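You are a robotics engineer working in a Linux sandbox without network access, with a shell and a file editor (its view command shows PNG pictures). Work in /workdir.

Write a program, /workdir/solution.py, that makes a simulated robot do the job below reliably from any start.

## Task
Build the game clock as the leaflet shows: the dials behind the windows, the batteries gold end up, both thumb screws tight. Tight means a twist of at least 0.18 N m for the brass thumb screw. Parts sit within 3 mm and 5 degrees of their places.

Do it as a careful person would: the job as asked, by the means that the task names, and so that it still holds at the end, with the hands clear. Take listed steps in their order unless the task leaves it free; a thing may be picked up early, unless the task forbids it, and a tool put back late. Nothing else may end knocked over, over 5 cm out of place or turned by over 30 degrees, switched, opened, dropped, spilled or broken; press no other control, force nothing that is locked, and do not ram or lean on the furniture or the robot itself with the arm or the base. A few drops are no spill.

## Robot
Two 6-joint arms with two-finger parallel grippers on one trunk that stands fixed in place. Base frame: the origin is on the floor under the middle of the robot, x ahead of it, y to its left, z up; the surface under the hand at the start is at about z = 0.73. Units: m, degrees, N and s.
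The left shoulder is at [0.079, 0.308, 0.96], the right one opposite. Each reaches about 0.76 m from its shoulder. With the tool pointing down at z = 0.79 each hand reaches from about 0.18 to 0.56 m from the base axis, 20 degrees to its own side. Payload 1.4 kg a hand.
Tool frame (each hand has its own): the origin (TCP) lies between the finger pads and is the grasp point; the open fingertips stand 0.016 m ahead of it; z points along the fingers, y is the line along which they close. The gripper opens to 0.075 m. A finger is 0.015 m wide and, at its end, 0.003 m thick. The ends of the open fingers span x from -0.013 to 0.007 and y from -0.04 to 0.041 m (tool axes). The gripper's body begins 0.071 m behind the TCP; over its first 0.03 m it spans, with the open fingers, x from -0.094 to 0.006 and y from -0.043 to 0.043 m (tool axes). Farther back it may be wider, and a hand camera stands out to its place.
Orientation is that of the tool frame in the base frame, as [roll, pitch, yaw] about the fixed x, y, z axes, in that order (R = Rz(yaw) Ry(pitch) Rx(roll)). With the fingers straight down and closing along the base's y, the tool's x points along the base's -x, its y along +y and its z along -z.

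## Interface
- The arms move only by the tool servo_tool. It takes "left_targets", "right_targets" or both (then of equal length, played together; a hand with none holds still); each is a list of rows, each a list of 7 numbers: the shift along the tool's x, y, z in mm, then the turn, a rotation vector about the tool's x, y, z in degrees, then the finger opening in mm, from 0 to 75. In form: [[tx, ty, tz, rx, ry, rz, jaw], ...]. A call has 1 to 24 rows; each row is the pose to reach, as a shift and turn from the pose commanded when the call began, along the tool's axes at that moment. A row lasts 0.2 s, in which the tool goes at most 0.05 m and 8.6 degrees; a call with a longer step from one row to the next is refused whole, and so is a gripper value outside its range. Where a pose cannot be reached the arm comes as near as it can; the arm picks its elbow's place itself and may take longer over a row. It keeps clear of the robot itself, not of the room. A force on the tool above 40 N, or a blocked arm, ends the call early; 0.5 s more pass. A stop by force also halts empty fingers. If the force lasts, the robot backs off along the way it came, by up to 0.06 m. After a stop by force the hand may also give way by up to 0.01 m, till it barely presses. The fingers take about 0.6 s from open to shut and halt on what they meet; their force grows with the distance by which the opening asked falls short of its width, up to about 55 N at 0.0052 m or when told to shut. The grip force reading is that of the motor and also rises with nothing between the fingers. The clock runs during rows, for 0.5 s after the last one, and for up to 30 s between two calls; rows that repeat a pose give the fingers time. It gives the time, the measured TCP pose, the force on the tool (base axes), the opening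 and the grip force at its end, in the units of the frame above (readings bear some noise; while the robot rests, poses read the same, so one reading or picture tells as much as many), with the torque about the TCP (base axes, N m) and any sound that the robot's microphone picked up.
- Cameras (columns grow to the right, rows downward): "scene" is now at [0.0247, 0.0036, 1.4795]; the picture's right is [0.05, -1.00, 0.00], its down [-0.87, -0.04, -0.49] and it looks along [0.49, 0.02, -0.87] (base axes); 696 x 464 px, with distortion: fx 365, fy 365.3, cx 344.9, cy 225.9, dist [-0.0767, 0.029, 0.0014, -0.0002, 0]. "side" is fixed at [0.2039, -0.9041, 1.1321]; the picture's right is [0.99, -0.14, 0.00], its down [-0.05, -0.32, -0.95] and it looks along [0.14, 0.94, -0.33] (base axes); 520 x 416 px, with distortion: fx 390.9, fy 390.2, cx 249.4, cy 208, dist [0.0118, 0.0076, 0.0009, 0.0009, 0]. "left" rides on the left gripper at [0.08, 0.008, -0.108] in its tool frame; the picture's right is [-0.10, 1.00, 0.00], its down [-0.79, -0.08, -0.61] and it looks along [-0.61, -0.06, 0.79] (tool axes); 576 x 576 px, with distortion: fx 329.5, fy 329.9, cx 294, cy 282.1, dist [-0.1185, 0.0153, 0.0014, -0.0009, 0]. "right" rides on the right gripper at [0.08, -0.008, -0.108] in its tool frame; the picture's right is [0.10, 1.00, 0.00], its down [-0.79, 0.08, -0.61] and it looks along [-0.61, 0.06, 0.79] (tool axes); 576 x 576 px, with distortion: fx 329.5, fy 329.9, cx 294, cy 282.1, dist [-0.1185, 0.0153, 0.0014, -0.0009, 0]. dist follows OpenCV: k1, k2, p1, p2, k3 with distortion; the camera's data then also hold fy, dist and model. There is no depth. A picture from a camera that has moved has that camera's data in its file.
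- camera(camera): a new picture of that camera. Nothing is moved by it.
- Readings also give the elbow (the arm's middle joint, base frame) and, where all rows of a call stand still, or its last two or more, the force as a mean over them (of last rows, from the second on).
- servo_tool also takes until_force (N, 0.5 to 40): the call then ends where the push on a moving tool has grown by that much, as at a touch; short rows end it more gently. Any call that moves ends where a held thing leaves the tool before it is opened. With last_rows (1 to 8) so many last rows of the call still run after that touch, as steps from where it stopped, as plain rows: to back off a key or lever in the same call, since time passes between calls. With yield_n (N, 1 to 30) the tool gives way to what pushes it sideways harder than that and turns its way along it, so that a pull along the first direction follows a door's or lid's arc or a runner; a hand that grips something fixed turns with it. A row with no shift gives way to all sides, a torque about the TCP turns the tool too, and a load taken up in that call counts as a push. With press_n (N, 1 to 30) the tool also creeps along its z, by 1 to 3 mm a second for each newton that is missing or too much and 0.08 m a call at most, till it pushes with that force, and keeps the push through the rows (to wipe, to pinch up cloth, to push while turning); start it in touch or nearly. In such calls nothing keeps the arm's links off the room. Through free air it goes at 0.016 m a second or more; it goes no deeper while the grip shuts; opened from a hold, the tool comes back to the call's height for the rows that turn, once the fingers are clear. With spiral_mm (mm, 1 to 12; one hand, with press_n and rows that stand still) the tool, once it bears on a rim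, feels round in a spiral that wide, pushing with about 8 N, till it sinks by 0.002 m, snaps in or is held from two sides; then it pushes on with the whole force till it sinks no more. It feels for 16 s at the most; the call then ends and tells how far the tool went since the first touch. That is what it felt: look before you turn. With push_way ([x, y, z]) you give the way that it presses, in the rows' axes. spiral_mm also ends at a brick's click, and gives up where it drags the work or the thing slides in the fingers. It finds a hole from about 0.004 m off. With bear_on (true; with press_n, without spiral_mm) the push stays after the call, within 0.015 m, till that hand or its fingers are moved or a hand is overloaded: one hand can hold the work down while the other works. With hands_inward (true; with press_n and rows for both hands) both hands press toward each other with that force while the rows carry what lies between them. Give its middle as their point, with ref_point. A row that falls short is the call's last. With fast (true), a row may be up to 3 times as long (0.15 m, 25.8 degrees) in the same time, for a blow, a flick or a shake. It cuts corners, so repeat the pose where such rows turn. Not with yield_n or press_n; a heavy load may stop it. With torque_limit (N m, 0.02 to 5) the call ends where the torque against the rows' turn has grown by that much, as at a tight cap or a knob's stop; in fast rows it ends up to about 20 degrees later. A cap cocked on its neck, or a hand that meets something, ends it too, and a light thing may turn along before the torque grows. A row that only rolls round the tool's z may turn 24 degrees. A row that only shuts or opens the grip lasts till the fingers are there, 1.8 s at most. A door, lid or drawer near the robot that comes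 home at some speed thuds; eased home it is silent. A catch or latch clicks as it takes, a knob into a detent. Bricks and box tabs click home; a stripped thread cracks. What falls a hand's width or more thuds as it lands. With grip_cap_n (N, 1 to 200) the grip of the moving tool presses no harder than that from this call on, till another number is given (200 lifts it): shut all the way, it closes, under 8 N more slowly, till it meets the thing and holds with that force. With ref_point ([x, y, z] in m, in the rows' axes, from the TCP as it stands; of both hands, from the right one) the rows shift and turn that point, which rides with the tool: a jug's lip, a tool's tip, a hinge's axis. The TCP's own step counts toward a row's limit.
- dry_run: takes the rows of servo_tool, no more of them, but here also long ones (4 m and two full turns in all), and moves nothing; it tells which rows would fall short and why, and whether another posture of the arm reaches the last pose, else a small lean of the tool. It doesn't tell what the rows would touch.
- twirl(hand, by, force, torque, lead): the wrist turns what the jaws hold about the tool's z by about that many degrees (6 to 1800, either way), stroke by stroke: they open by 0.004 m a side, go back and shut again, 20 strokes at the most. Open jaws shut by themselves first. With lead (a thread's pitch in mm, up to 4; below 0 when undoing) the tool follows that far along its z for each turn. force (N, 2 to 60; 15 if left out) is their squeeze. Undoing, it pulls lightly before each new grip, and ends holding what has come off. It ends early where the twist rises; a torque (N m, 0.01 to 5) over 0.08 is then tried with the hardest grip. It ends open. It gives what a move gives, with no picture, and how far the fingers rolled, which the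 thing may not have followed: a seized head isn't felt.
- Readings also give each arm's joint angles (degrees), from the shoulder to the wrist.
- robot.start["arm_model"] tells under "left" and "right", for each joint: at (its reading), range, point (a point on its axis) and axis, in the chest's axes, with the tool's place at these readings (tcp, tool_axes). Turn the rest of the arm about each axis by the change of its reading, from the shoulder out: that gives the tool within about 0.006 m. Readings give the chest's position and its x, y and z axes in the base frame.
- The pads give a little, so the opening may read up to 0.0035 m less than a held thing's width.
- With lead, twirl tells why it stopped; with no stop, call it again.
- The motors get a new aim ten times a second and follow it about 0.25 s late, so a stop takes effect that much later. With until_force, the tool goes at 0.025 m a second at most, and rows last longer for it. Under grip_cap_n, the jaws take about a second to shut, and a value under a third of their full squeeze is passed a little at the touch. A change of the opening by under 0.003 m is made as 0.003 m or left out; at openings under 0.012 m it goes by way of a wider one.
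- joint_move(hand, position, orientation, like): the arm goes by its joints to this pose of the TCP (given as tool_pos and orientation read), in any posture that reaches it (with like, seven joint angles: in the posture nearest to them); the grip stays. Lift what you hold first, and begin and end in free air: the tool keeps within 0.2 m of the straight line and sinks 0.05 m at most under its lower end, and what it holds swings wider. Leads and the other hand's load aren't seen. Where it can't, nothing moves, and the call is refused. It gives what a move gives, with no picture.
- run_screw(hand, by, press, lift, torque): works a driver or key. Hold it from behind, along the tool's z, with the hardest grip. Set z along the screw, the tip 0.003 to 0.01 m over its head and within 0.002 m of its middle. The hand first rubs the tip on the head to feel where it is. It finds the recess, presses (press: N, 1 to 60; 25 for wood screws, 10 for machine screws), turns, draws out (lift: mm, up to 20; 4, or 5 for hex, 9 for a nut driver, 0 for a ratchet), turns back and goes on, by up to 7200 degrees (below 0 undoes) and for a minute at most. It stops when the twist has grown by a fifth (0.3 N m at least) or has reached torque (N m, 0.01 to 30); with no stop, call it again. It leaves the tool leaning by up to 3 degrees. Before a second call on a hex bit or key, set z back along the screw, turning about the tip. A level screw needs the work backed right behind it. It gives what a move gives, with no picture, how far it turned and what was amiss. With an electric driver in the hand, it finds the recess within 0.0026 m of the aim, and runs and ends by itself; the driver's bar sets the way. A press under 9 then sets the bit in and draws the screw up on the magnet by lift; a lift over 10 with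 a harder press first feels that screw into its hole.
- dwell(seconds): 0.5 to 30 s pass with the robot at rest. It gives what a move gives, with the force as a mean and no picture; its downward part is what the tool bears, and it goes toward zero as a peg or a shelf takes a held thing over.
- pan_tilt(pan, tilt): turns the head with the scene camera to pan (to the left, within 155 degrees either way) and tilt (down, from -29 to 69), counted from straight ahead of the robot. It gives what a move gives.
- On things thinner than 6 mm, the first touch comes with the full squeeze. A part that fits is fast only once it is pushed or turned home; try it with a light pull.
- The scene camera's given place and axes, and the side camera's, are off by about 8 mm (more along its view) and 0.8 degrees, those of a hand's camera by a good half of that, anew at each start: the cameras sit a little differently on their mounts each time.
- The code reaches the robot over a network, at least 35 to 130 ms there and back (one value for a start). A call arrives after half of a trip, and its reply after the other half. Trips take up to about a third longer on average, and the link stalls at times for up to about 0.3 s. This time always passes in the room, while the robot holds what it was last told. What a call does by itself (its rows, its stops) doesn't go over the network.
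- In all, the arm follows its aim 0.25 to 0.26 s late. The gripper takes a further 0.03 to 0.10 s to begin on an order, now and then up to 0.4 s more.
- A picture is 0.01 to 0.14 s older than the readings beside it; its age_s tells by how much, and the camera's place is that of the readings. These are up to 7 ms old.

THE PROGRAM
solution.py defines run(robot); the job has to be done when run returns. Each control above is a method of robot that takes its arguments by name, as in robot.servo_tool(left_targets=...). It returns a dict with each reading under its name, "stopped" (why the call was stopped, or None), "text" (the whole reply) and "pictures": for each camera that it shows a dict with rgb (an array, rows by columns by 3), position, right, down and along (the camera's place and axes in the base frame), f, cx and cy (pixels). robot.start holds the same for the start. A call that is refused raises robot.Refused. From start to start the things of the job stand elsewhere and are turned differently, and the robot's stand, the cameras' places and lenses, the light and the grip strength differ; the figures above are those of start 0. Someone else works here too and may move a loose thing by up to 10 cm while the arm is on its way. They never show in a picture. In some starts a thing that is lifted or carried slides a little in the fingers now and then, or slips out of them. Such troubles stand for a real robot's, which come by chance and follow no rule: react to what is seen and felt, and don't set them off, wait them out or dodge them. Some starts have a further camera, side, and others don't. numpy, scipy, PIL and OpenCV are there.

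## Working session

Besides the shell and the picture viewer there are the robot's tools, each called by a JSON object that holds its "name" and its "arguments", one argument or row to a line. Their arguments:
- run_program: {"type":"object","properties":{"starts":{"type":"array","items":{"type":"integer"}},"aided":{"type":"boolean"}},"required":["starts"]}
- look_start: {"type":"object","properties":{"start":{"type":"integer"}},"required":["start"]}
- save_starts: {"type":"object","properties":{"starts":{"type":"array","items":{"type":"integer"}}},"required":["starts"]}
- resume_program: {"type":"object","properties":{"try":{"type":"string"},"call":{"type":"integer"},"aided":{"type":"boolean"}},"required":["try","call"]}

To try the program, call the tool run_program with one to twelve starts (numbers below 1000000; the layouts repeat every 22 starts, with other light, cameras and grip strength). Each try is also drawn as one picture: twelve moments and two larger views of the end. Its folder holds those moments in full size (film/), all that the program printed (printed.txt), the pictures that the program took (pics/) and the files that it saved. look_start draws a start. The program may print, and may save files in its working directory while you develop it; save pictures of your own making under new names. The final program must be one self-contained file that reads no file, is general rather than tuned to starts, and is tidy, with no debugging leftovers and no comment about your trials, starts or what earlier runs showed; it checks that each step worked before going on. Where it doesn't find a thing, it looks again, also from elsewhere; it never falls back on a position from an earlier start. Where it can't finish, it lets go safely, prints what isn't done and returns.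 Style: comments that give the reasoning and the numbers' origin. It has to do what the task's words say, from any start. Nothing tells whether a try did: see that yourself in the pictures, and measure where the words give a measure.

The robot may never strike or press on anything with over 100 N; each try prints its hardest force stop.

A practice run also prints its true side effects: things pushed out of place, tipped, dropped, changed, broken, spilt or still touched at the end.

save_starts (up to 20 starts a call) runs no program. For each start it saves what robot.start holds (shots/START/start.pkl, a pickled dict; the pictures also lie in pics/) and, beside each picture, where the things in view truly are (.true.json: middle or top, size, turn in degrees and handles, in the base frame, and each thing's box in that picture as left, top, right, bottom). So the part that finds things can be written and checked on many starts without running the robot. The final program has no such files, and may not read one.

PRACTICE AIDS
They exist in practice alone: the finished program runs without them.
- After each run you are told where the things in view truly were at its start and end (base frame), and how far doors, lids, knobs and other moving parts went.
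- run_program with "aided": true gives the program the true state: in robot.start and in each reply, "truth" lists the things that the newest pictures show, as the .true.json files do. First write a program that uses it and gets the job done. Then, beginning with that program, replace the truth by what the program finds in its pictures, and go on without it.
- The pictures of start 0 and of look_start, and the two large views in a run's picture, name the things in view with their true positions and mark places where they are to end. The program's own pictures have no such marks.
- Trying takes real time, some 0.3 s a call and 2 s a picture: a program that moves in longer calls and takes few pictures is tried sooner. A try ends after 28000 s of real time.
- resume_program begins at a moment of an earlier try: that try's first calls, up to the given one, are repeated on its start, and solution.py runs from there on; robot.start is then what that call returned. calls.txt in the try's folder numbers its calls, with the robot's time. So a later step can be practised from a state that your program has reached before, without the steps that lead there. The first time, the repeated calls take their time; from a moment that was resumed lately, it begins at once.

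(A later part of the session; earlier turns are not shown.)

View /workdir/v/a.png

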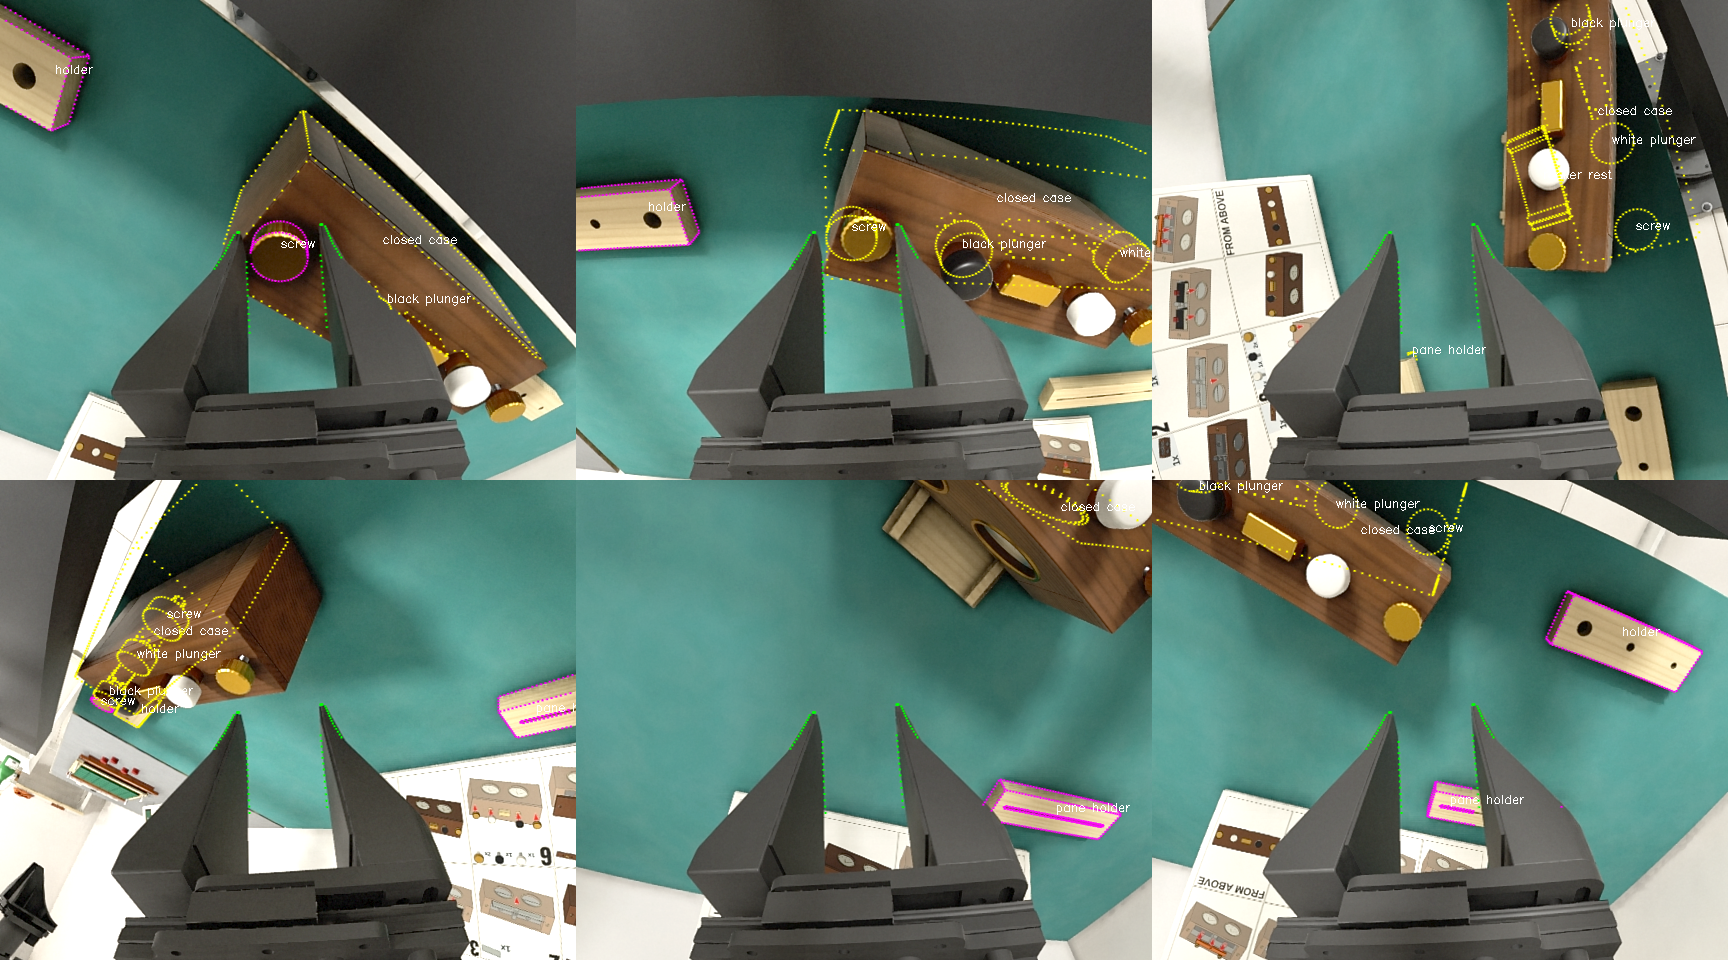

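```bash
cd /workdir; ls; wc -l src/*.py; ls runs | tail -30
```

```text
build.py
dev
pics
runs
shots
solution.py
src
start0
v
    36 src/00_head.py
    75 src/10_geometry.py
    56 src/20_kinematics.py
   138 src/30_shapes.py
   115 src/35_parts.py
   344 src/40_vision.py
   131 src/45_arm.py
   507 src/50_world.py
    52 src/55_ground.py
   307 src/60_motion.py
   102 src/65_looking.py
   111 src/70_grips.py
   316 src/75_planning.py
   331 src/80_handling.py
   362 src/85_job.py
  2983 total
035_start18
035_start20
035_start21
035_start3
035_start5
035_start8
036_start110
036_start112
036_start114
036_start115
036_start116
036_start117
036_start119
036_start121
036_start122
036_start123
036_start124
036_start128
039_start133
039_start135
039_start136
039_start137
039_start139
039_start140
039_start142
039_start147
039_start148
039_start149
039_start152
039_start153
```

```bash
cd /workdir; cat src/80_handling.py
```

```text
# ------------------------------------------------------------------------------- handling

# Weights in N, from how far the arm sags under them.
WEIGHTS = {"case": 7.0, "top": 1.0, "movement": 0.6, "pane": 0.5}
SWUNG = 12 * DEG  # a part that leans so much over its seat has swung round in the fingers


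class Carry:
    """Carries out one Move: takes the thing up, and sets it down or into its seat."""

    def __init__(self, world, move, thing):
        self.world, self.move, self.thing, self.hand, self.arm = world, move, thing, move.hand, move.hand.arm

    def pads(self):
        return self.arm.tool() @ pose(p=PAD * Z)

    def shown(self, thing):
        return thing in self.world.things and thing.seen == self.world.pictures

    def grip(self, rise=0.0, lead=3.0):
        """The tool's pose at the thing, or above it; ahead of a rolling one by a move's time."""
        return shifted(like(self.thing.kind, self.thing.ahead(lead), self.move.start) @ self.move.approach, rise * Z)

    def approach(self):
        """Comes down on the thing in stages. Each picture shows whether it is still there, and
        the nearer ones where it is to a fraction of a millimetre."""
        hand, thing = self.hand, self.thing
        hand.grip(self.move.opening)
        planned, sightings = self.grip(), []
        for stage in range(3):
            if stage == 0:
                high = hand.raised(self.arm.angles(self.grip(RISE)), 0.07)
                if hand.clearance(high[None])[0] < 0.01:
                    continue
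                hand.travel(high)
            elif stage == 1:
                hand.travel(self.arm.angles(self.grip(RISE)))
            else:
                hand.glide(self.grip(0.012))
            belief, blocked = thing.belief, stage == 2 and self.arm.tool()[2, 3] > self.grip(0.018)[2, 3]
            hand.look()
            if blocked:
                raise Trouble(f"something is in the way above the {thing.kind}", thing)
            # The pane hardly shows edge on, but its holder does.
            sightings.append(stage > 0 and (self.shown(thing) or self.shown(thing.parent)))
            change = gap(planned, self.grip())
            say("  look", stage, self.shown(thing), thing.hidden, change, *[thing.speed] * bool(thing.speed.any()))  # DEV
            if thing not in self.world.things or thing.belief < belief:
                raise Trouble(f"the {thing.kind} is not where it was", thing)
            if norm(change[:3]) > 8 * MM + 2 * FETCH * norm(thing.speed) or norm(change[3:]) > 8 * DEG:
                raise Trouble(f"the {thing.kind} lies otherwise than it seemed")
        if not any(sightings) and thing not in self.world.excused:
            raise Trouble(f"the {thing.kind} can't be made out from above it", thing)

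    def pick(self):
        world, hand, thing, move = self.world, self.hand, self.thing, self.move
        self.approach()
        # The joints stick, so the hand lands a millimetre or two off; by much more if it meets
        # something. Across the fingers there is the most room for that.
        bias = np.zeros(6)
        for tolerance in (1.8 * MM, 2.2 * MM, 2.6 * MM, 3.2 * MM):
            hand.glide(self.grip() @ nudge(bias), 3 * MM, free=False)
            miss = gap(self.grip(lead=0.6), self.arm.tool())
            say("  miss", miss)  # DEV
            if norm(miss[:3] * (1, 0.6, 1)) < tolerance + 0.5 * norm(thing.speed):
                break
            hand.glide(self.grip(0.012))
            bias[:3] -= 0.6 * np.clip(miss[:3], -3 * MM, 3 * MM)
        else:
            raise Trouble(f"the hand does not get down to the {thing.kind}", thing)
        hand.grip(0)
        say("  width %.1f of %.1f, %.0f N" % (self.arm.width / MM, move.width / MM, hand.reply[self.arm.name + "_grip_force"]))  # DEV
        # The pads give by up to 3.5 mm.
        if not max(move.width - 4 * MM, move.width / 3) < self.arm.width < move.width + 2.5 * MM:
            hand.grip(move.opening)
            world.unsettle(thing, spread((3, 3, 0.1), (0.1, 0.1, 5)))
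            raise Trouble(f"the fingers did not close on the {thing.kind} as they should", thing)
        # The pads centre the thing and turn it flat to them; along them it stays as it was.
        pads, ideal = self.pads(), self.arm.tool() @ inv(move.tool)
        stood = like(thing.kind, thing.pose(), move.start)
        off = gap(pads, stood @ move.approach @ inv(move.tool) @ inv(ideal) @ pads) * (1, 0, 1, 0, 1, 0)
        held = pads @ nudge(off) @ inv(pads) @ ideal
        if thing.kind == "pane":
            world.sought.discard("pane")
            world.reset(thing.parent, held @ inv(stood) @ thing.parent.pose(), spread((3, 3, 0.2), (0.2, 0.2, 3)))
        world.reset(thing, held, spread((1, 0.3, 1), (0.7, 1.5, 0.7)), self.arm, pads)
        thing.play = world.doubt(thing, spread((3, 0.1, 3), (0.3, 7, 0.3)), pads)
        hand.span, hand.balks, thing.belief = self.arm.width, 0, 4
        self.weigh(sum(WEIGHTS.get(t.kind, 0.2) for t in [thing] + world.children(thing)))
        hand.glide(shifted(self.arm.tool(), RISE * Z), 4 * MM)
        self.check_hold()

    def weigh(self, load):
        """The links bend unseen under a load, by about 0.4 degrees under the case."""
        self.world.moved(self.arm, abs(load - self.hand.load) * 8 * DEG)
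        self.hand.load = load

    def check_hold(self):
        """Looks at the thing in the fingers, where it may have slid. Tells whether it showed."""
        if self.hand.lost_hold():
            raise Trouble(f"the {self.thing.kind} slipped out of the fingers")
        self.world.unsettle(self.thing, spread((0.4, 0.03, 0.4), (0.05, 0.5, 0.05)), self.pads())
        before = self.thing.local  # DEV
        self.hand.look()
        say("  hold", self.shown(self.thing), self.thing.hidden, "case", self.shown(self.world.case), gap(before, self.thing.local))  # DEV
        return self.shown(self.thing)

    def aim(self, T):
        """The tool's pose that brings the thing to pose T."""
        return T @ inv(like(self.thing.kind, self.thing.local, inv(self.move.tool)))

    def let_go(self, parent, rise):
        hand = self.hand
        self.weigh(0)
        self.world.attach(self.thing, parent)
        hand.grip(self.move.width + NARROW)
        # A finger that lies under the thing has to be drawn out lengthwise.
        tool = self.arm.tool()
        away = shifted(tool, rise * (Z if workable(tool) else -tool[:3, 2]))
        try:
            hand.glide(away, 4 * MM, free=False)
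        except Stopped:
            # The robot also stops where a finger that still brushed the thing comes off it.
            hand.glide(away, 4 * MM, free=False)

    def put(self):
        """Sets the thing down on the table, and opens only when the table bears it."""
        world, hand, thing, goal = self.world, self.hand, self.thing, self.move.goal
        hand.travel(self.arm.angles(self.aim(shifted(goal, RISE * Z))))
        self.check_hold()
        others = world.obstacles()
        if nearest(apply(goal, thing.shape.body)[None], np.zeros(len(thing.shape.body)), others, 0.01)[0] < 2 * MM:
            raise Trouble(f"the place for the {thing.kind} is no longer free")
        hand.glide(self.aim(shifted(goal, 0.01 * Z)))
        hand.glide(self.aim(shifted(goal, -3 * MM * Z)), 2 * MM, free=False)
        if hand.load > 1:
            self.weigh(0)
            hand.glide(self.aim(shifted(goal, -3 * MM * Z)), free=False)
        say("  down", gap(self.aim(goal), self.arm.tool()))  # DEV
        if thing.pose()[2, 3] > goal[2, 3] + 7 * MM:
            raise Trouble(f"something is under the {thing.kind}")
        self.let_go(None, RISE)
        world.reset(thing, goal, spread((3, 3, 0.2), (0.3, 0.3, 4)))
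        thing.failures.clear()
        if not workable(self.arm.tool()) or thing.belief < 3 and thing is not world.case:
            world.forget(thing)
        hand.look()
        say("  put", self.shown(thing), gap(goal, thing.pose()))  # DEV

    def insert(self, seat):
        """Puts the thing into its seat, and lets go once it is in."""
        world, hand, thing, case = self.world, self.hand, self.thing, self.world.case
        local, drop = seat.poses[self.move.end], seat.drop[self.move.end, self.move.grip]

        def aim(height, aside=np.zeros(3)):
            return self.aim(case.pose() @ shifted(local @ pose(about(Z, aside[2])), (*aside[:2], height)))

        found, planned = case.seen >= world.pictures - 1, aim(0)
        for stage in range(2):
            if stage:
                hand.glide(aim(seat.mouth + 5 * MM))
            else:
                hand.travel(self.arm.angles(aim(seat.over + 8 * MM * (seat.kind != "pane"))))
            belief = case.belief
            self.check_hold()
            found = self.shown(case) or not stage and self.peek(aim(seat.over + 0.015)) or found
            # A poor fit in plain view is a warning; if it comes back, it is the light's doing.
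            misfits = not self.shown(case) and not case.hidden
            if case.belief < belief or stage and (misfits or not found) and case not in world.excused:
                raise Trouble("the case is not where it was", case)
            change = gap(planned, aim(0))
            if norm(change[:3]) > 15 * MM or norm(change[3:]) > 8 * DEG:
                raise Trouble(f"the case has moved, or the {thing.kind} in the fingers")
            if not stage and norm(seat.misfit(case, thing)[:2]) > 3 * MM:
                hand.travel(self.arm.angles(aim(seat.over)))
        if thing.belief < 3:
            hand.balks += 1
            raise Trouble(f"the {thing.kind} does not look right in the fingers")
        if not (self.peck(seat, aim, drop) and self.check_depth(seat)):
            height = seat.misfit(case, thing)[2]
            hand.glide(shifted(self.arm.tool(), max(seat.over - height, 0.01) * Z), free=False)
            raise Trouble(f"the {thing.kind} does not go in", case)
        self.let_go(case, seat.over - drop)
        seat.fill(world, thing)

    def check_depth(self, seat):
        """The hand also gets down if the thing slides or swings in it, or goes down beside the case."""
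        self.check_hold()
        off = seat.misfit(self.world.case, self.thing)
        say("  depth", off)  # DEV
        return norm(off[:2]) < 5.5 * MM and off[2] < seat.inside + 2 * MM and norm(off[3:]) < SWUNG

    def peek(self, hover):
        """Looks past a thing that hides the case, from one side or the other. Tells if it showed."""
        case = self.world.case
        asides = self.arm.angles(shifted(hover, np.outer((0.07, -0.07, 0.11, -0.11), case.pose()[:3, 1])))
        for q in asides[room(asides) > 6 * DEG][:3]:
            if self.hand.route(self.arm.q, q, self.hand.burden()):
                self.hand.travel(q)
                self.check_hold()
                if self.shown(case):
                    return True
        return False

    def peck(self, seat, aim, drop):
        """Works the thing down to the height at which it may be let go. Tells if it got there.

        Each stroke aims 8 mm past where the thing was held up, which presses with about 3 N.
        If it does not get on, it is lifted and tried again: where it landed tells how to aim
        better, and after a few tries the aim wanders outward, in case the pictures misled.
        """
        hand, level, stalls, bias = self.hand, seat.mouth, 0, np.zeros(3)
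        way, reach = [], 8 * MM
        for count in range(40):
            wander = max(stalls - 3, 0) ** 0.5 * np.array(
                [0.5 * MM * np.cos(2.4 * stalls), 0.5 * MM * np.sin(2.4 * stalls), 0.15 * DEG * np.sin(stalls)])
            start = aim(level + 4 * MM, wander + bias) if stalls else self.arm.tool()
            way.append(hand.straight(start, aim(max(level - reach, drop - 3 * MM), wander + bias), 2.5 * MM))
            hand.follow(np.vstack(way), free=False)
            now = seat.misfit(self.world.case, self.thing)
            say("  peck", count, "mouth %.1f drop %.1f" % (seat.mouth / MM, drop / MM), now)  # DEV
            if hand.lost_hold():
                break
            if now[2] < drop + 1.5 * MM or stalls >= 2 and now[2] < seat.inside:
                return True
            if now[2] < level - 3.5 * MM:
                # It has gone in, so this is where the opening is.
                way, reach, level, stalls = [], 16 * MM, now[2], 0
                bias[:2] += wander[:2]
                continue
            bias[:2] -= 0.4 * np.clip(now[:2] - wander[:2], -3 * MM, 3 * MM)
            self.world.unsettle(self.world.case, spread((0.3, 0.3, 0), (0, 0, 0.15)))
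            if stalls % 4 == 1 or stalls and now[2] < level - 1.5 * MM:
                self.check_hold()
                now = seat.misfit(self.world.case, self.thing)
                if norm(now[3:]) > SWUNG:
                    break
            way, reach, level, stalls = [], 8 * MM, now[2], stalls + 1
            way.append(hand.straight(self.arm.tool(), shifted(self.arm.tool(), 5 * MM * Z)))
        return False


class Twirl:
    """Runs a thumb screw down with the fingers, stroke by stroke, and tightens it."""
    PITCH, TRAVEL = 1.0 * MM, 6.3 * MM  # from where it stands on its thread, to the top's face
    NEEDED, AIM = 0.18, 0.25  # N m; the readings scatter by 0.04

    def __init__(self, world, seat, hand, tool, poses):
        self.world, self.seat, self.screw, self.hand, self.arm = world, seat, seat.thing, hand, hand.arm
        # 2 mm deeper than a pinch, so that the pads cover the whole rim.
        self.tool, self.first, self.span = shifted(tool, -2 * MM * Z), poses[0, :3, :3], (len(poses) - 1) * 15 * DEG
        self.opening = 23.6 * MM + STROKE_GAP
        self.hold = np.eye(4)  # where the fingers took hold, against where they should have
        self.idle = [0.07]  # torques read while the screw ran freely: mostly the wrist's own friction

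    def aim(self, angle, rise=0.0):
        """The tool's pose so far into a stroke. The screw turns clockwise, seen from above."""
        foot = (*self.seat.local[:2, 3], self.screw.local[2, 3] + rise)
        return self.world.case.pose() @ pose(about(Z, -np.asarray(angle)) @ self.first, foot) @ self.tool

    def roll(self, start, end, **options):
        """Rolls about the screw: shut, as the fingers took hold, and 1 mm down; open, as is best."""
        angles = np.linspace(start, end, int(abs(end - start) / (7.2 * DEG)) + 2)[1:]
        tools = self.aim(angles) if self.hand.jaw else self.aim(angles, -MM) @ self.hold
        self.hand.follow(self.arm.angles(tools), free=len(angles) > 3, **options)
        return self.hand.reply[self.arm.name + "_ft_torque"][2]

    def look(self):
        """The wrist has to circle the screw, which may drag the case along by some millimetres."""
        world, case = self.world, self.world.case
        before, belief = case.pose(), case.belief
        world.unsettle(case, spread((1.5, 1.5, 0), (0, 0, 0.8)))
        world.unsettle(self.screw, spread((0, 0, 0.3), 0))
        self.hand.look()
        say("  screw", self.screw.seen == world.pictures, case.seen == world.pictures, self.seat.misfit(case, self.screw), gap(before, case.pose())[[0, 1, 5]].round(4) * 1000, gap(self.aim(0), self.arm.tool()))  # DEV
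        if case.belief < belief or norm(gap(before, case.pose())[:3]) > 0.015:
            raise Trouble("the case is not where it was", case)

    def take_hold(self):
        if norm(gap(self.aim(0), self.arm.tool())[:3]) > 3 * MM:
            self.hand.glide(self.aim(0), 3 * MM, free=False)
        self.hand.grip(0)
        if self.arm.width < 19 * MM:
            raise Trouble("the fingers missed a screw's head", self.screw)
        self.hold, self.screw.belief = inv(self.aim(0)) @ self.arm.tool(), 4

    def firm_up(self):
        """Turns on in steps of 3 degrees, reading the twist. Returns what it surely reached."""
        twists = [0, 0]
        for angle in np.arange(3 * DEG, min(self.span, 45 * DEG), 3 * DEG):
            twists.append(self.roll(angle - 3 * DEG, angle) - np.median(self.idle))
            if min(twists[-2:]) > self.AIM:
                break
        say("  twists", np.round(twists, 2), np.median(self.idle))  # DEV
        return np.minimum(twists[1:], twists[:-1]).max(), angle

    def run(self):
        """Tells whether the screw met any resistance."""
        hand, seat, screw = self.hand, self.seat, self.screw
        hand.grip(self.opening)
        hand.travel(self.arm.angles(self.aim(0, 0.025)))
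        self.look()
        hand.glide(self.aim(0, 0.012))
        self.look()
        lowest, turned, firm = seat.local[2, 3] - self.TRAVEL, 0, 0
        # Half as many turns again as it takes.
        while turned < 1.5 * 2 * np.pi * self.TRAVEL / self.PITCH and firm < 4:
            self.take_hold()
            if firm:
                twist, angle = self.firm_up()
                seat.twist = max(seat.twist, twist)
                firm = 4 if twist > self.AIM else firm + 1 if twist > 0.1 else 0
            else:
                try:
                    torque, angle = self.roll(0, self.span, torque_limit=0.2), self.span
                    firm = int(torque > np.median(self.idle) + 0.12)
                    self.idle += [torque] * (not firm)
                except Stopped:
                    firm, angle = 1, norm(gap(self.aim(0), self.arm.tool())[3:])
            screw.local[2, 3] = max(screw.local[2, 3] - self.PITCH * angle / (2 * np.pi), lowest)
            hand.grip(self.opening)
            turned += angle
            if firm < 4:
                self.roll(angle, 0)
                self.look()
        say("  turned %.0f" % (turned / DEG))  # DEV
        hand.glide(shifted(self.arm.tool(), 0.025 * Z), 4 * MM, free=False)
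        self.look()
        if 0.1 < seat.twist < self.NEEDED:
            raise Trouble("a screw does not get tight", screw)
        return seat.twist > 0.1
```

```bash
cd /workdir; cat src/85_job.py; cat dev/runner.py
```

```text
# ------------------------------------------------------------------------------------ job

class Builder:
    """Goes through the leaflet, one move at a time, and picks itself up when one goes wrong."""
    PATIENCE = 12  # moves, good or bad, that one step of the leaflet may take

    def __init__(self, robot):
        self.world = World(robot.start)
        self.hands = [Hand(robot, self.world, arm) for arm in self.world.arms]
        self.scout, self.planner = Scout(self.world, self.hands), Planner(self.world, self.hands)
        self.seats = self.planner.seats
        self.active = self.hands[0]  # the hand that moved last
        self.site = None  # where the case is to go, and the parts that are in the way there
        self.placed = False  # the case stands where it can be worked on
        self.shoves = 4  # how often a part may still be shoved before its turn
        self.closed = 0  # the number of seats that are shut in, the top's included

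    def use(self, hand):
        """Gives the table to one hand."""
        self.active = next(other for other in self.hands if other is not hand)
        self.active.park()
        self.active = hand
        return hand

    def todo(self):
        return [seat for seat in self.seats[self.closed:] if seat.thing is None]

    def loose(self):
        seated = [seat.thing for seat in self.seats]
        return [t for t in self.world.things if t.kind in PINCHES and t.kind != "case" and t not in seated]

    # -- finding things

    def missing(self, seats):
        """The kinds of which fewer have been seen twice than these seats need."""
        kinds = [seat.kind for seat in seats]
        known = [t.kind for t in self.loose() if (t.parent if t.kind == "pane" and not t.root() else t).belief > 1]
        cases = [self.world.case] if self.world.case else self.world.named("case")
        return {kind for kind in kinds if known.count(kind) < kinds.count(kind)} | \
            (set() if any(case.belief > 1 for case in cases) else {"case"})

    def survey(self):
        """Looks over the table with both hands in turn, until all parts are known and a further
        picture would add less than about 250 square cm."""
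        for hand in self.hands:
            hand.grip(0)
            hand.look()
        gains = [np.inf]
        for turns in range(10):
            hand = self.use(self.hands[turns % 2])
            gains += [self.scout.sweep(hand) for _ in range(4)]
            if turns and not self.missing(self.seats) and max(gains[-5], gains[-1]) < 45:
                break

    def nearest_hand(self, point):
        return min(self.hands, key=lambda hand: norm(hand.arm.base[:3, 3] - point)
                   - 0.1 * (hand is self.active) + (hand.held() is not None))

    def inspect(self, thing, **options):
        """Looks at a thing from elsewhere, with the hand that is nearer. Tells if it showed."""
        return self.scout.inspect(self.use(self.nearest_hand(thing.middle())), thing, **options)

    def seek(self, seats):
        """Looks for what these seats lack: again at all that was seen but once, and over the
        table, beginning where it has been forgotten. Tells whether all is found."""
        world, checked, sweeps = self.world, [], 0
        while (missing := self.missing(seats)) and sweeps < 18:
            world.astray = missing - {"case", "pane"}
            glimpsed = [t for t in world.children(None)
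                        if t.belief == 1 and t.kind.removesuffix(" holder") in missing and t not in checked]
            if glimpsed and len(checked) < 8:
                checked.append(glimpsed[0])
                self.inspect(glimpsed[0])
                continue
            # The hands take turns of three pictures. After one turn each, all is looked at anew.
            if sweeps == 6:
                self.scout.covered[:], self.scout.lure = 0, 1.0
            self.scout.sweep(self.use(self.hands[self.hands.index(self.active) - (sweeps % 3 == 0 < sweeps)]))
            sweeps += 1
        world.astray = set()
        return not missing

    def find(self, seats):
        if not self.seek(seats):
            raise Trouble("not found: " + ", ".join(self.missing(seats)))

    def choose_case(self):
        """Settles which thing is the case, and makes sure which side its windows are on."""
        self.find([])
        case = self.world.named("case")[0]
        for _ in range(4):
            if case.facing < 3 and case in self.world.things:
                self.inspect(case)
        say("facing %.1f" % case.facing)  # DEV
        if case not in self.world.things or case.facing < 1:
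            raise Trouble("the case's windows can't be made out")
        self.world.case = case

    # -- moving things

    def carry(self, thing, plan, seat=None):
        """Makes the next move of a plan (cost, Move). Tells whether that reached the goal."""
        cost, move = plan
        if not np.isfinite(cost):
            raise Trouble(f"there is no way to bring the {thing.kind} to its place", thing)
        say(thing.kind, move.hand.arm.name, "cost %.1f" % cost, move.end, "tilt %.0f/%.0f" % tuple(angle_between(np.array([move.start @ move.tool, move.goal @ move.tool])[:, :3, 2], -Z) / DEG), "skew %.0f" % (norm(gap(move.tool, move.approach)[3:]) / DEG), "t", move.hand.reply["time_s"])  # DEV
        self.use(move.hand)
        carry = Carry(self.world, move, thing)
        if not thing.root():
            try:
                carry.pick()
            except Trouble:
                thing.failures.append(move.start @ move.approach)
                raise
        if seat and move.end is not None:
            try:
                carry.insert(seat)
            except Trouble:
                seat.failures.append(move)
                move.hand.balks += 1
                raise
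        else:
            carry.put()
        self.world.excused = []
        return move.end is not None

    def set_down(self, thing):
        """Puts what a hand holds on the table, wherever there is room."""
        anywhere = np.zeros((1, 2, len(self.planner.grips[thing.kind].tool)))
        self.carry(thing, self.planner.plan(thing, thing.pose()[None], anywhere, aside=True))

    def shove(self, thing, gone=()):
        """Pushes a stuck part elsewhere, where it has to be found anew. Tells if there is a way."""
        if not (plan := self.planner.shove(thing, gone)):
            return False
        hand, start, end = plan
        say("shove", thing.kind, hand.arm.name, np.round(thing.middle() / MM), "by", np.round((end - start)[:3, 3] / MM), "tilt %.0f" % (angle_between(start[:3, 2], -Z) / DEG))  # DEV
        before = thing.middle()
        self.use(hand).grip(0)
        hand.travel(hand.arm.angles(shifted(start, RISE * Z)))
        hand.look()
        if thing not in self.world.things or norm(thing.middle() - before) > 8 * MM:
            raise Trouble(f"the {thing.kind} is not where it was", thing)
        start, end = shifted(np.array([start, end]), thing.middle() - before)
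        hand.glide(start, 3 * MM, free=False)
        self.world.forget(thing)
        self.scout.forget(end[:3, 3], 0.12)
        hand.glide(end, 3 * MM, free=False)
        hand.glide(shifted(end, 0.15 * (start - end)[:3, 3] + RISE * Z), free=False)
        hand.look()
        return True

    def choose_site(self):
        """The case mostly stands too far out for the hands to work in it. Parts that are stuck
        for good are freed first, while there is still room round them."""
        self.seek(self.todo())
        gone = [self.world.case] + self.loose()
        for thing in self.loose():
            if self.shoves and thing.belief > 1 and self.planner.stuck(thing, gone):
                self.shoves -= 1
                if self.shove(thing, gone):
                    return
        self.site = self.planner.site(self.world.case, self.todo(), self.loose())
        self.placed = self.site is None
        say("site", self.site and (np.round(self.site[0][:2, 3], 3), round(np.arctan2(self.site[0][1, 0], self.site[0][0, 0]) / DEG), [t.kind for t in self.site[1]]), np.round(self.planner.dev, 1))  # DEV

    def move_case(self):
        """Makes one move toward that. After trouble, the site is chosen anew."""
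        case, planner, (site, blockers) = self.world.case, self.planner, self.site
        self.site = None
        if blockers:
            thing = blockers[0]
            seat = next(seat for seat in self.seats if seat.kind == thing.kind)
            if thing in self.world.things:
                self.carry(thing, planner.plan(thing, *planner.puts(thing, seat, site), [(case.shape, site)], True))
            self.site = site, blockers[1:]
        else:
            self.placed = self.carry(case, planner.plan(case, *planner.picks(case, site)))
            self.site = None if self.placed else (site, [])

    def install(self, seat):
        """Makes one move toward filling a seat."""
        self.find([seat])
        things = [t for t in self.loose() if t.kind == seat.kind]
        things = [t for t in things if t.root()] or things
        for thing in things:
            if not thing.root() and seat.holds(self.world.case, thing):
                seat.thing = thing
                return self.confirm(seat)
        plans = [self.planner.topple(t) if t.kind == "rocker" and abs(t.pose()[2, 2]) < 0.5 else
                 self.planner.plan(t, *self.planner.puts(t, seat, self.world.case.pose())) for t in things]
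        best = np.argmin([plan[0] + 3 * (t.belief < 2) for t, plan in zip(things, plans)])
        if not np.isfinite(plans[best][0]):
            if any(self.planner.stuck(thing) and self.shove(thing) for thing in things):
                return
            for thing in things:
                thing.failures.clear()
            # It may be the case's place that stands in the way.
            self.placed = self.closed > 0
        if self.carry(things[best], plans[best], seat):
            self.confirm(seat)

    def confirm(self, seat):
        """Looks whether a part sits in its seat; if not, it is a loose part again.

        The hand felt it go in, so it takes pictures from two sides to say otherwise; and two
        to outweigh one that does.
        """
        world, thing, against, good = self.world, seat.thing, 0, 0
        world.astray = {thing.kind} if thing.shape in STEMMED else set()
        for n in range(4):
            seat.fill(world, thing)
            if n:
                self.inspect(thing, distance=0.17)
            else:
                self.active.look()
            say("  seated", thing.seen == world.pictures, thing.hidden, thing.belief, seat.misfit(world.case, thing))  # DEV
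            holds = seat.holds(world.case, thing)
            against, good = against + (not holds), good + (holds and thing.seen == world.pictures)
            if good > against or against == 2 or not against and (n > (thing.shape in STEMMED) or thing.hidden):
                break
        if against > good:
            self.unseat(seat)
            raise Trouble(f"the {thing.kind} is not in its seat", thing)
        if thing.parent is None:
            seat.fill(world, thing)
        thing.play, thing.belief, world.astray = None, 4, set()
        if all(other.kind != seat.kind for other in self.todo()):
            world.sought.discard(seat.kind)
            for spare in [t for t in self.loose() if t.kind == seat.kind]:
                world.forget(spare)
        if seat.kind == "top":
            self.close_case(seat)

    def unseat(self, seat):
        self.world.attach(seat.thing, None)
        self.world.sought.add(seat.kind)
        seat.thing = None

    def close_case(self, seat):
        """From here on the case and its top are one thing, and nothing inside shows."""
        world, case = self.world, self.world.case
        for thing in world.children(case):
            world.forget(thing)
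        case.kind, case.shape = "closed case", SHAPES["closed case"]
        world.sought = world.sought - {"case"} | {"closed case"}
        self.closed = self.seats.index(seat) + 1

    def tighten(self, seat):
        hand, tool, poses = self.planner.stroke(seat.thing)
        say("twirl", hand.arm.name, "tilt %.0f" % (angle_between(tool[:3, 2], -Z) / DEG), "stroke", 15 * len(poses) - 15, "t", hand.reply["time_s"])  # DEV
        screw = seat.thing
        if not Twirl(self.world, seat, self.use(hand), tool, poses).run():
            # It has not caught its thread, so it is taken out and set in again.
            seat.fill(self.world, screw)
            self.unseat(seat)
            self.carry(screw, self.planner.plan(screw, *self.planner.puts(screw, seat, self.world.case.pose())), seat)

    # -- when something goes wrong

    def recover(self, suspect):
        """Backs off, and finds out where the suspected thing, or one that fell, is now."""
        world, hand = self.world, self.active
        world.excused, world.astray = [], set()
        if hand.lost_hold():
            suspect, hand.load = hand.held(), 0
            print(f"The {suspect.kind} was dropped.")
            self.scout.forget(suspect.middle(), 0.25)
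            if suspect is world.case:
                world.reset(suspect, pose(suspect.pose()[:3, :3], (*suspect.pose()[:2, 3], TABLE)), spread(10, 3))
                suspect.belief = 1
            else:
                world.forget(suspect)
        if not hand.held() and hand.arm.width > hand.jaw + 2 * MM:
            hand.grip(hand.arm.width + NARROW)
        if hand.arm.tool()[2, 3] < TABLE + 0.2:
            hand.rise(0.07)
        if suspect is not None and not suspect.root():
            self.scout.forget(suspect.middle(), 0.15)
            if suspect.kind == "pane" and suspect in world.things:
                suspect = suspect.parent
            before = suspect.pose()
            for _ in range(2):
                if suspect not in world.things or self.inspect(suspect):
                    if norm(gap(before, suspect.pose())[:3]) < 4 * MM:
                        world.excused = [suspect] + world.children(suspect)
                    break
            else:
                suspect.belief = min(suspect.belief, 1) - 1
                if suspect.parent is None and suspect is not world.case:
                    world.forget(suspect)

    # -- the whole job

    def next_step(self):
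        """The name of the first step that is still to do, and a function that makes one move of it."""
        world = self.world
        if world.case is None:
            return "finding the case", self.choose_case
        todo, held = self.todo(), self.active.held()
        # A part that will not go in may sit otherwise in the fingers than it seems to.
        if held and (not (self.placed and todo and held.kind == todo[0].kind)
                     or self.active.balks > 1 and held.kind != "pane"):
            return f"putting down the {held.kind}", lambda: self.set_down(held)
        if world.case.belief < 2:
            return "finding the case", lambda: self.find([])
        for seat in self.seats[self.closed:]:
            if seat.thing and seat.thing.belief <= 0 and not held and seat.twist < Twirl.NEEDED:
                return f"checking the {seat.kind}", lambda: self.confirm(seat)
        if not self.placed:
            return ("moving the case", self.move_case) if self.site else ("choosing its place", self.choose_site)
        if todo:
            return f"the {todo[0].kind} (part {self.seats.index(todo[0]) + 1})", lambda: self.install(todo[0])
        for seat in self.seats[-2:]:
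            if seat.twist < Twirl.NEEDED:
                return f"tightening screw {self.seats.index(seat) - 8}", lambda: self.tighten(seat)
        return None, None

    def build(self):
        tries = {}
        while (step := self.next_step())[0]:
            name, move = step
            tries[name] = tries.get(name, 0) + 1
            if tries[name] > self.PATIENCE:
                print(f"Giving up on {name}.")
                return
            self.mark(name)  # DEV
            self.attempt(move)

    def attempt(self, move):
        """Makes a move; after trouble it recovers, and from trouble in that as well."""
        for _ in range(3):
            try:
                return move()
            except (Trouble, ValueError, LookupError) as trouble:
                # Numbers that make no sense come from a wrong belief too; a fresh look mends both.
                print(f"Trouble: {trouble}.")
                if not isinstance(trouble, Trouble): __import__("traceback").print_exc(file=__import__("sys").stdout); print("CRASH")  # DEV
                move = lambda suspect=getattr(trouble, "thing", None): self.recover(suspect)

    def finish(self):
        """Puts down what is held, takes the hands clear and says how things stand."""
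        for hand in self.hands:
            if hand.held():
                self.attempt(lambda: self.set_down(hand.held()))
        for hand in sorted(self.hands, key=lambda hand: hand is not self.active):
            self.active = hand
            self.attempt(hand.park)
        undone = [f"the {seat.kind} is not in" for seat in self.todo()]
        undone += ["a screw is not tight" for seat in self.seats[-2:] if seat.thing and seat.twist < Twirl.NEEDED]
        twists = " and ".join(f"{seat.twist:.2f}" for seat in self.seats[-2:])
        print("Not done: " + "; ".join(undone) if undone else f"The clock is built; its screws took {twists} N m.")

    def mark(self, *a):  # DEV
        pass  # DEV


def run(robot):
    builder = Builder(robot)
    builder.attempt(builder.survey)
    builder.build()
    builder.finish()
import os; os.environ['OMP_NUM_THREADS']='1'; os.environ['OPENBLAS_NUM_THREADS']='1'
import sys; sys.path.insert(0,'/workdir/dev')
from rig import *
def run(robot): whole(robot)
```

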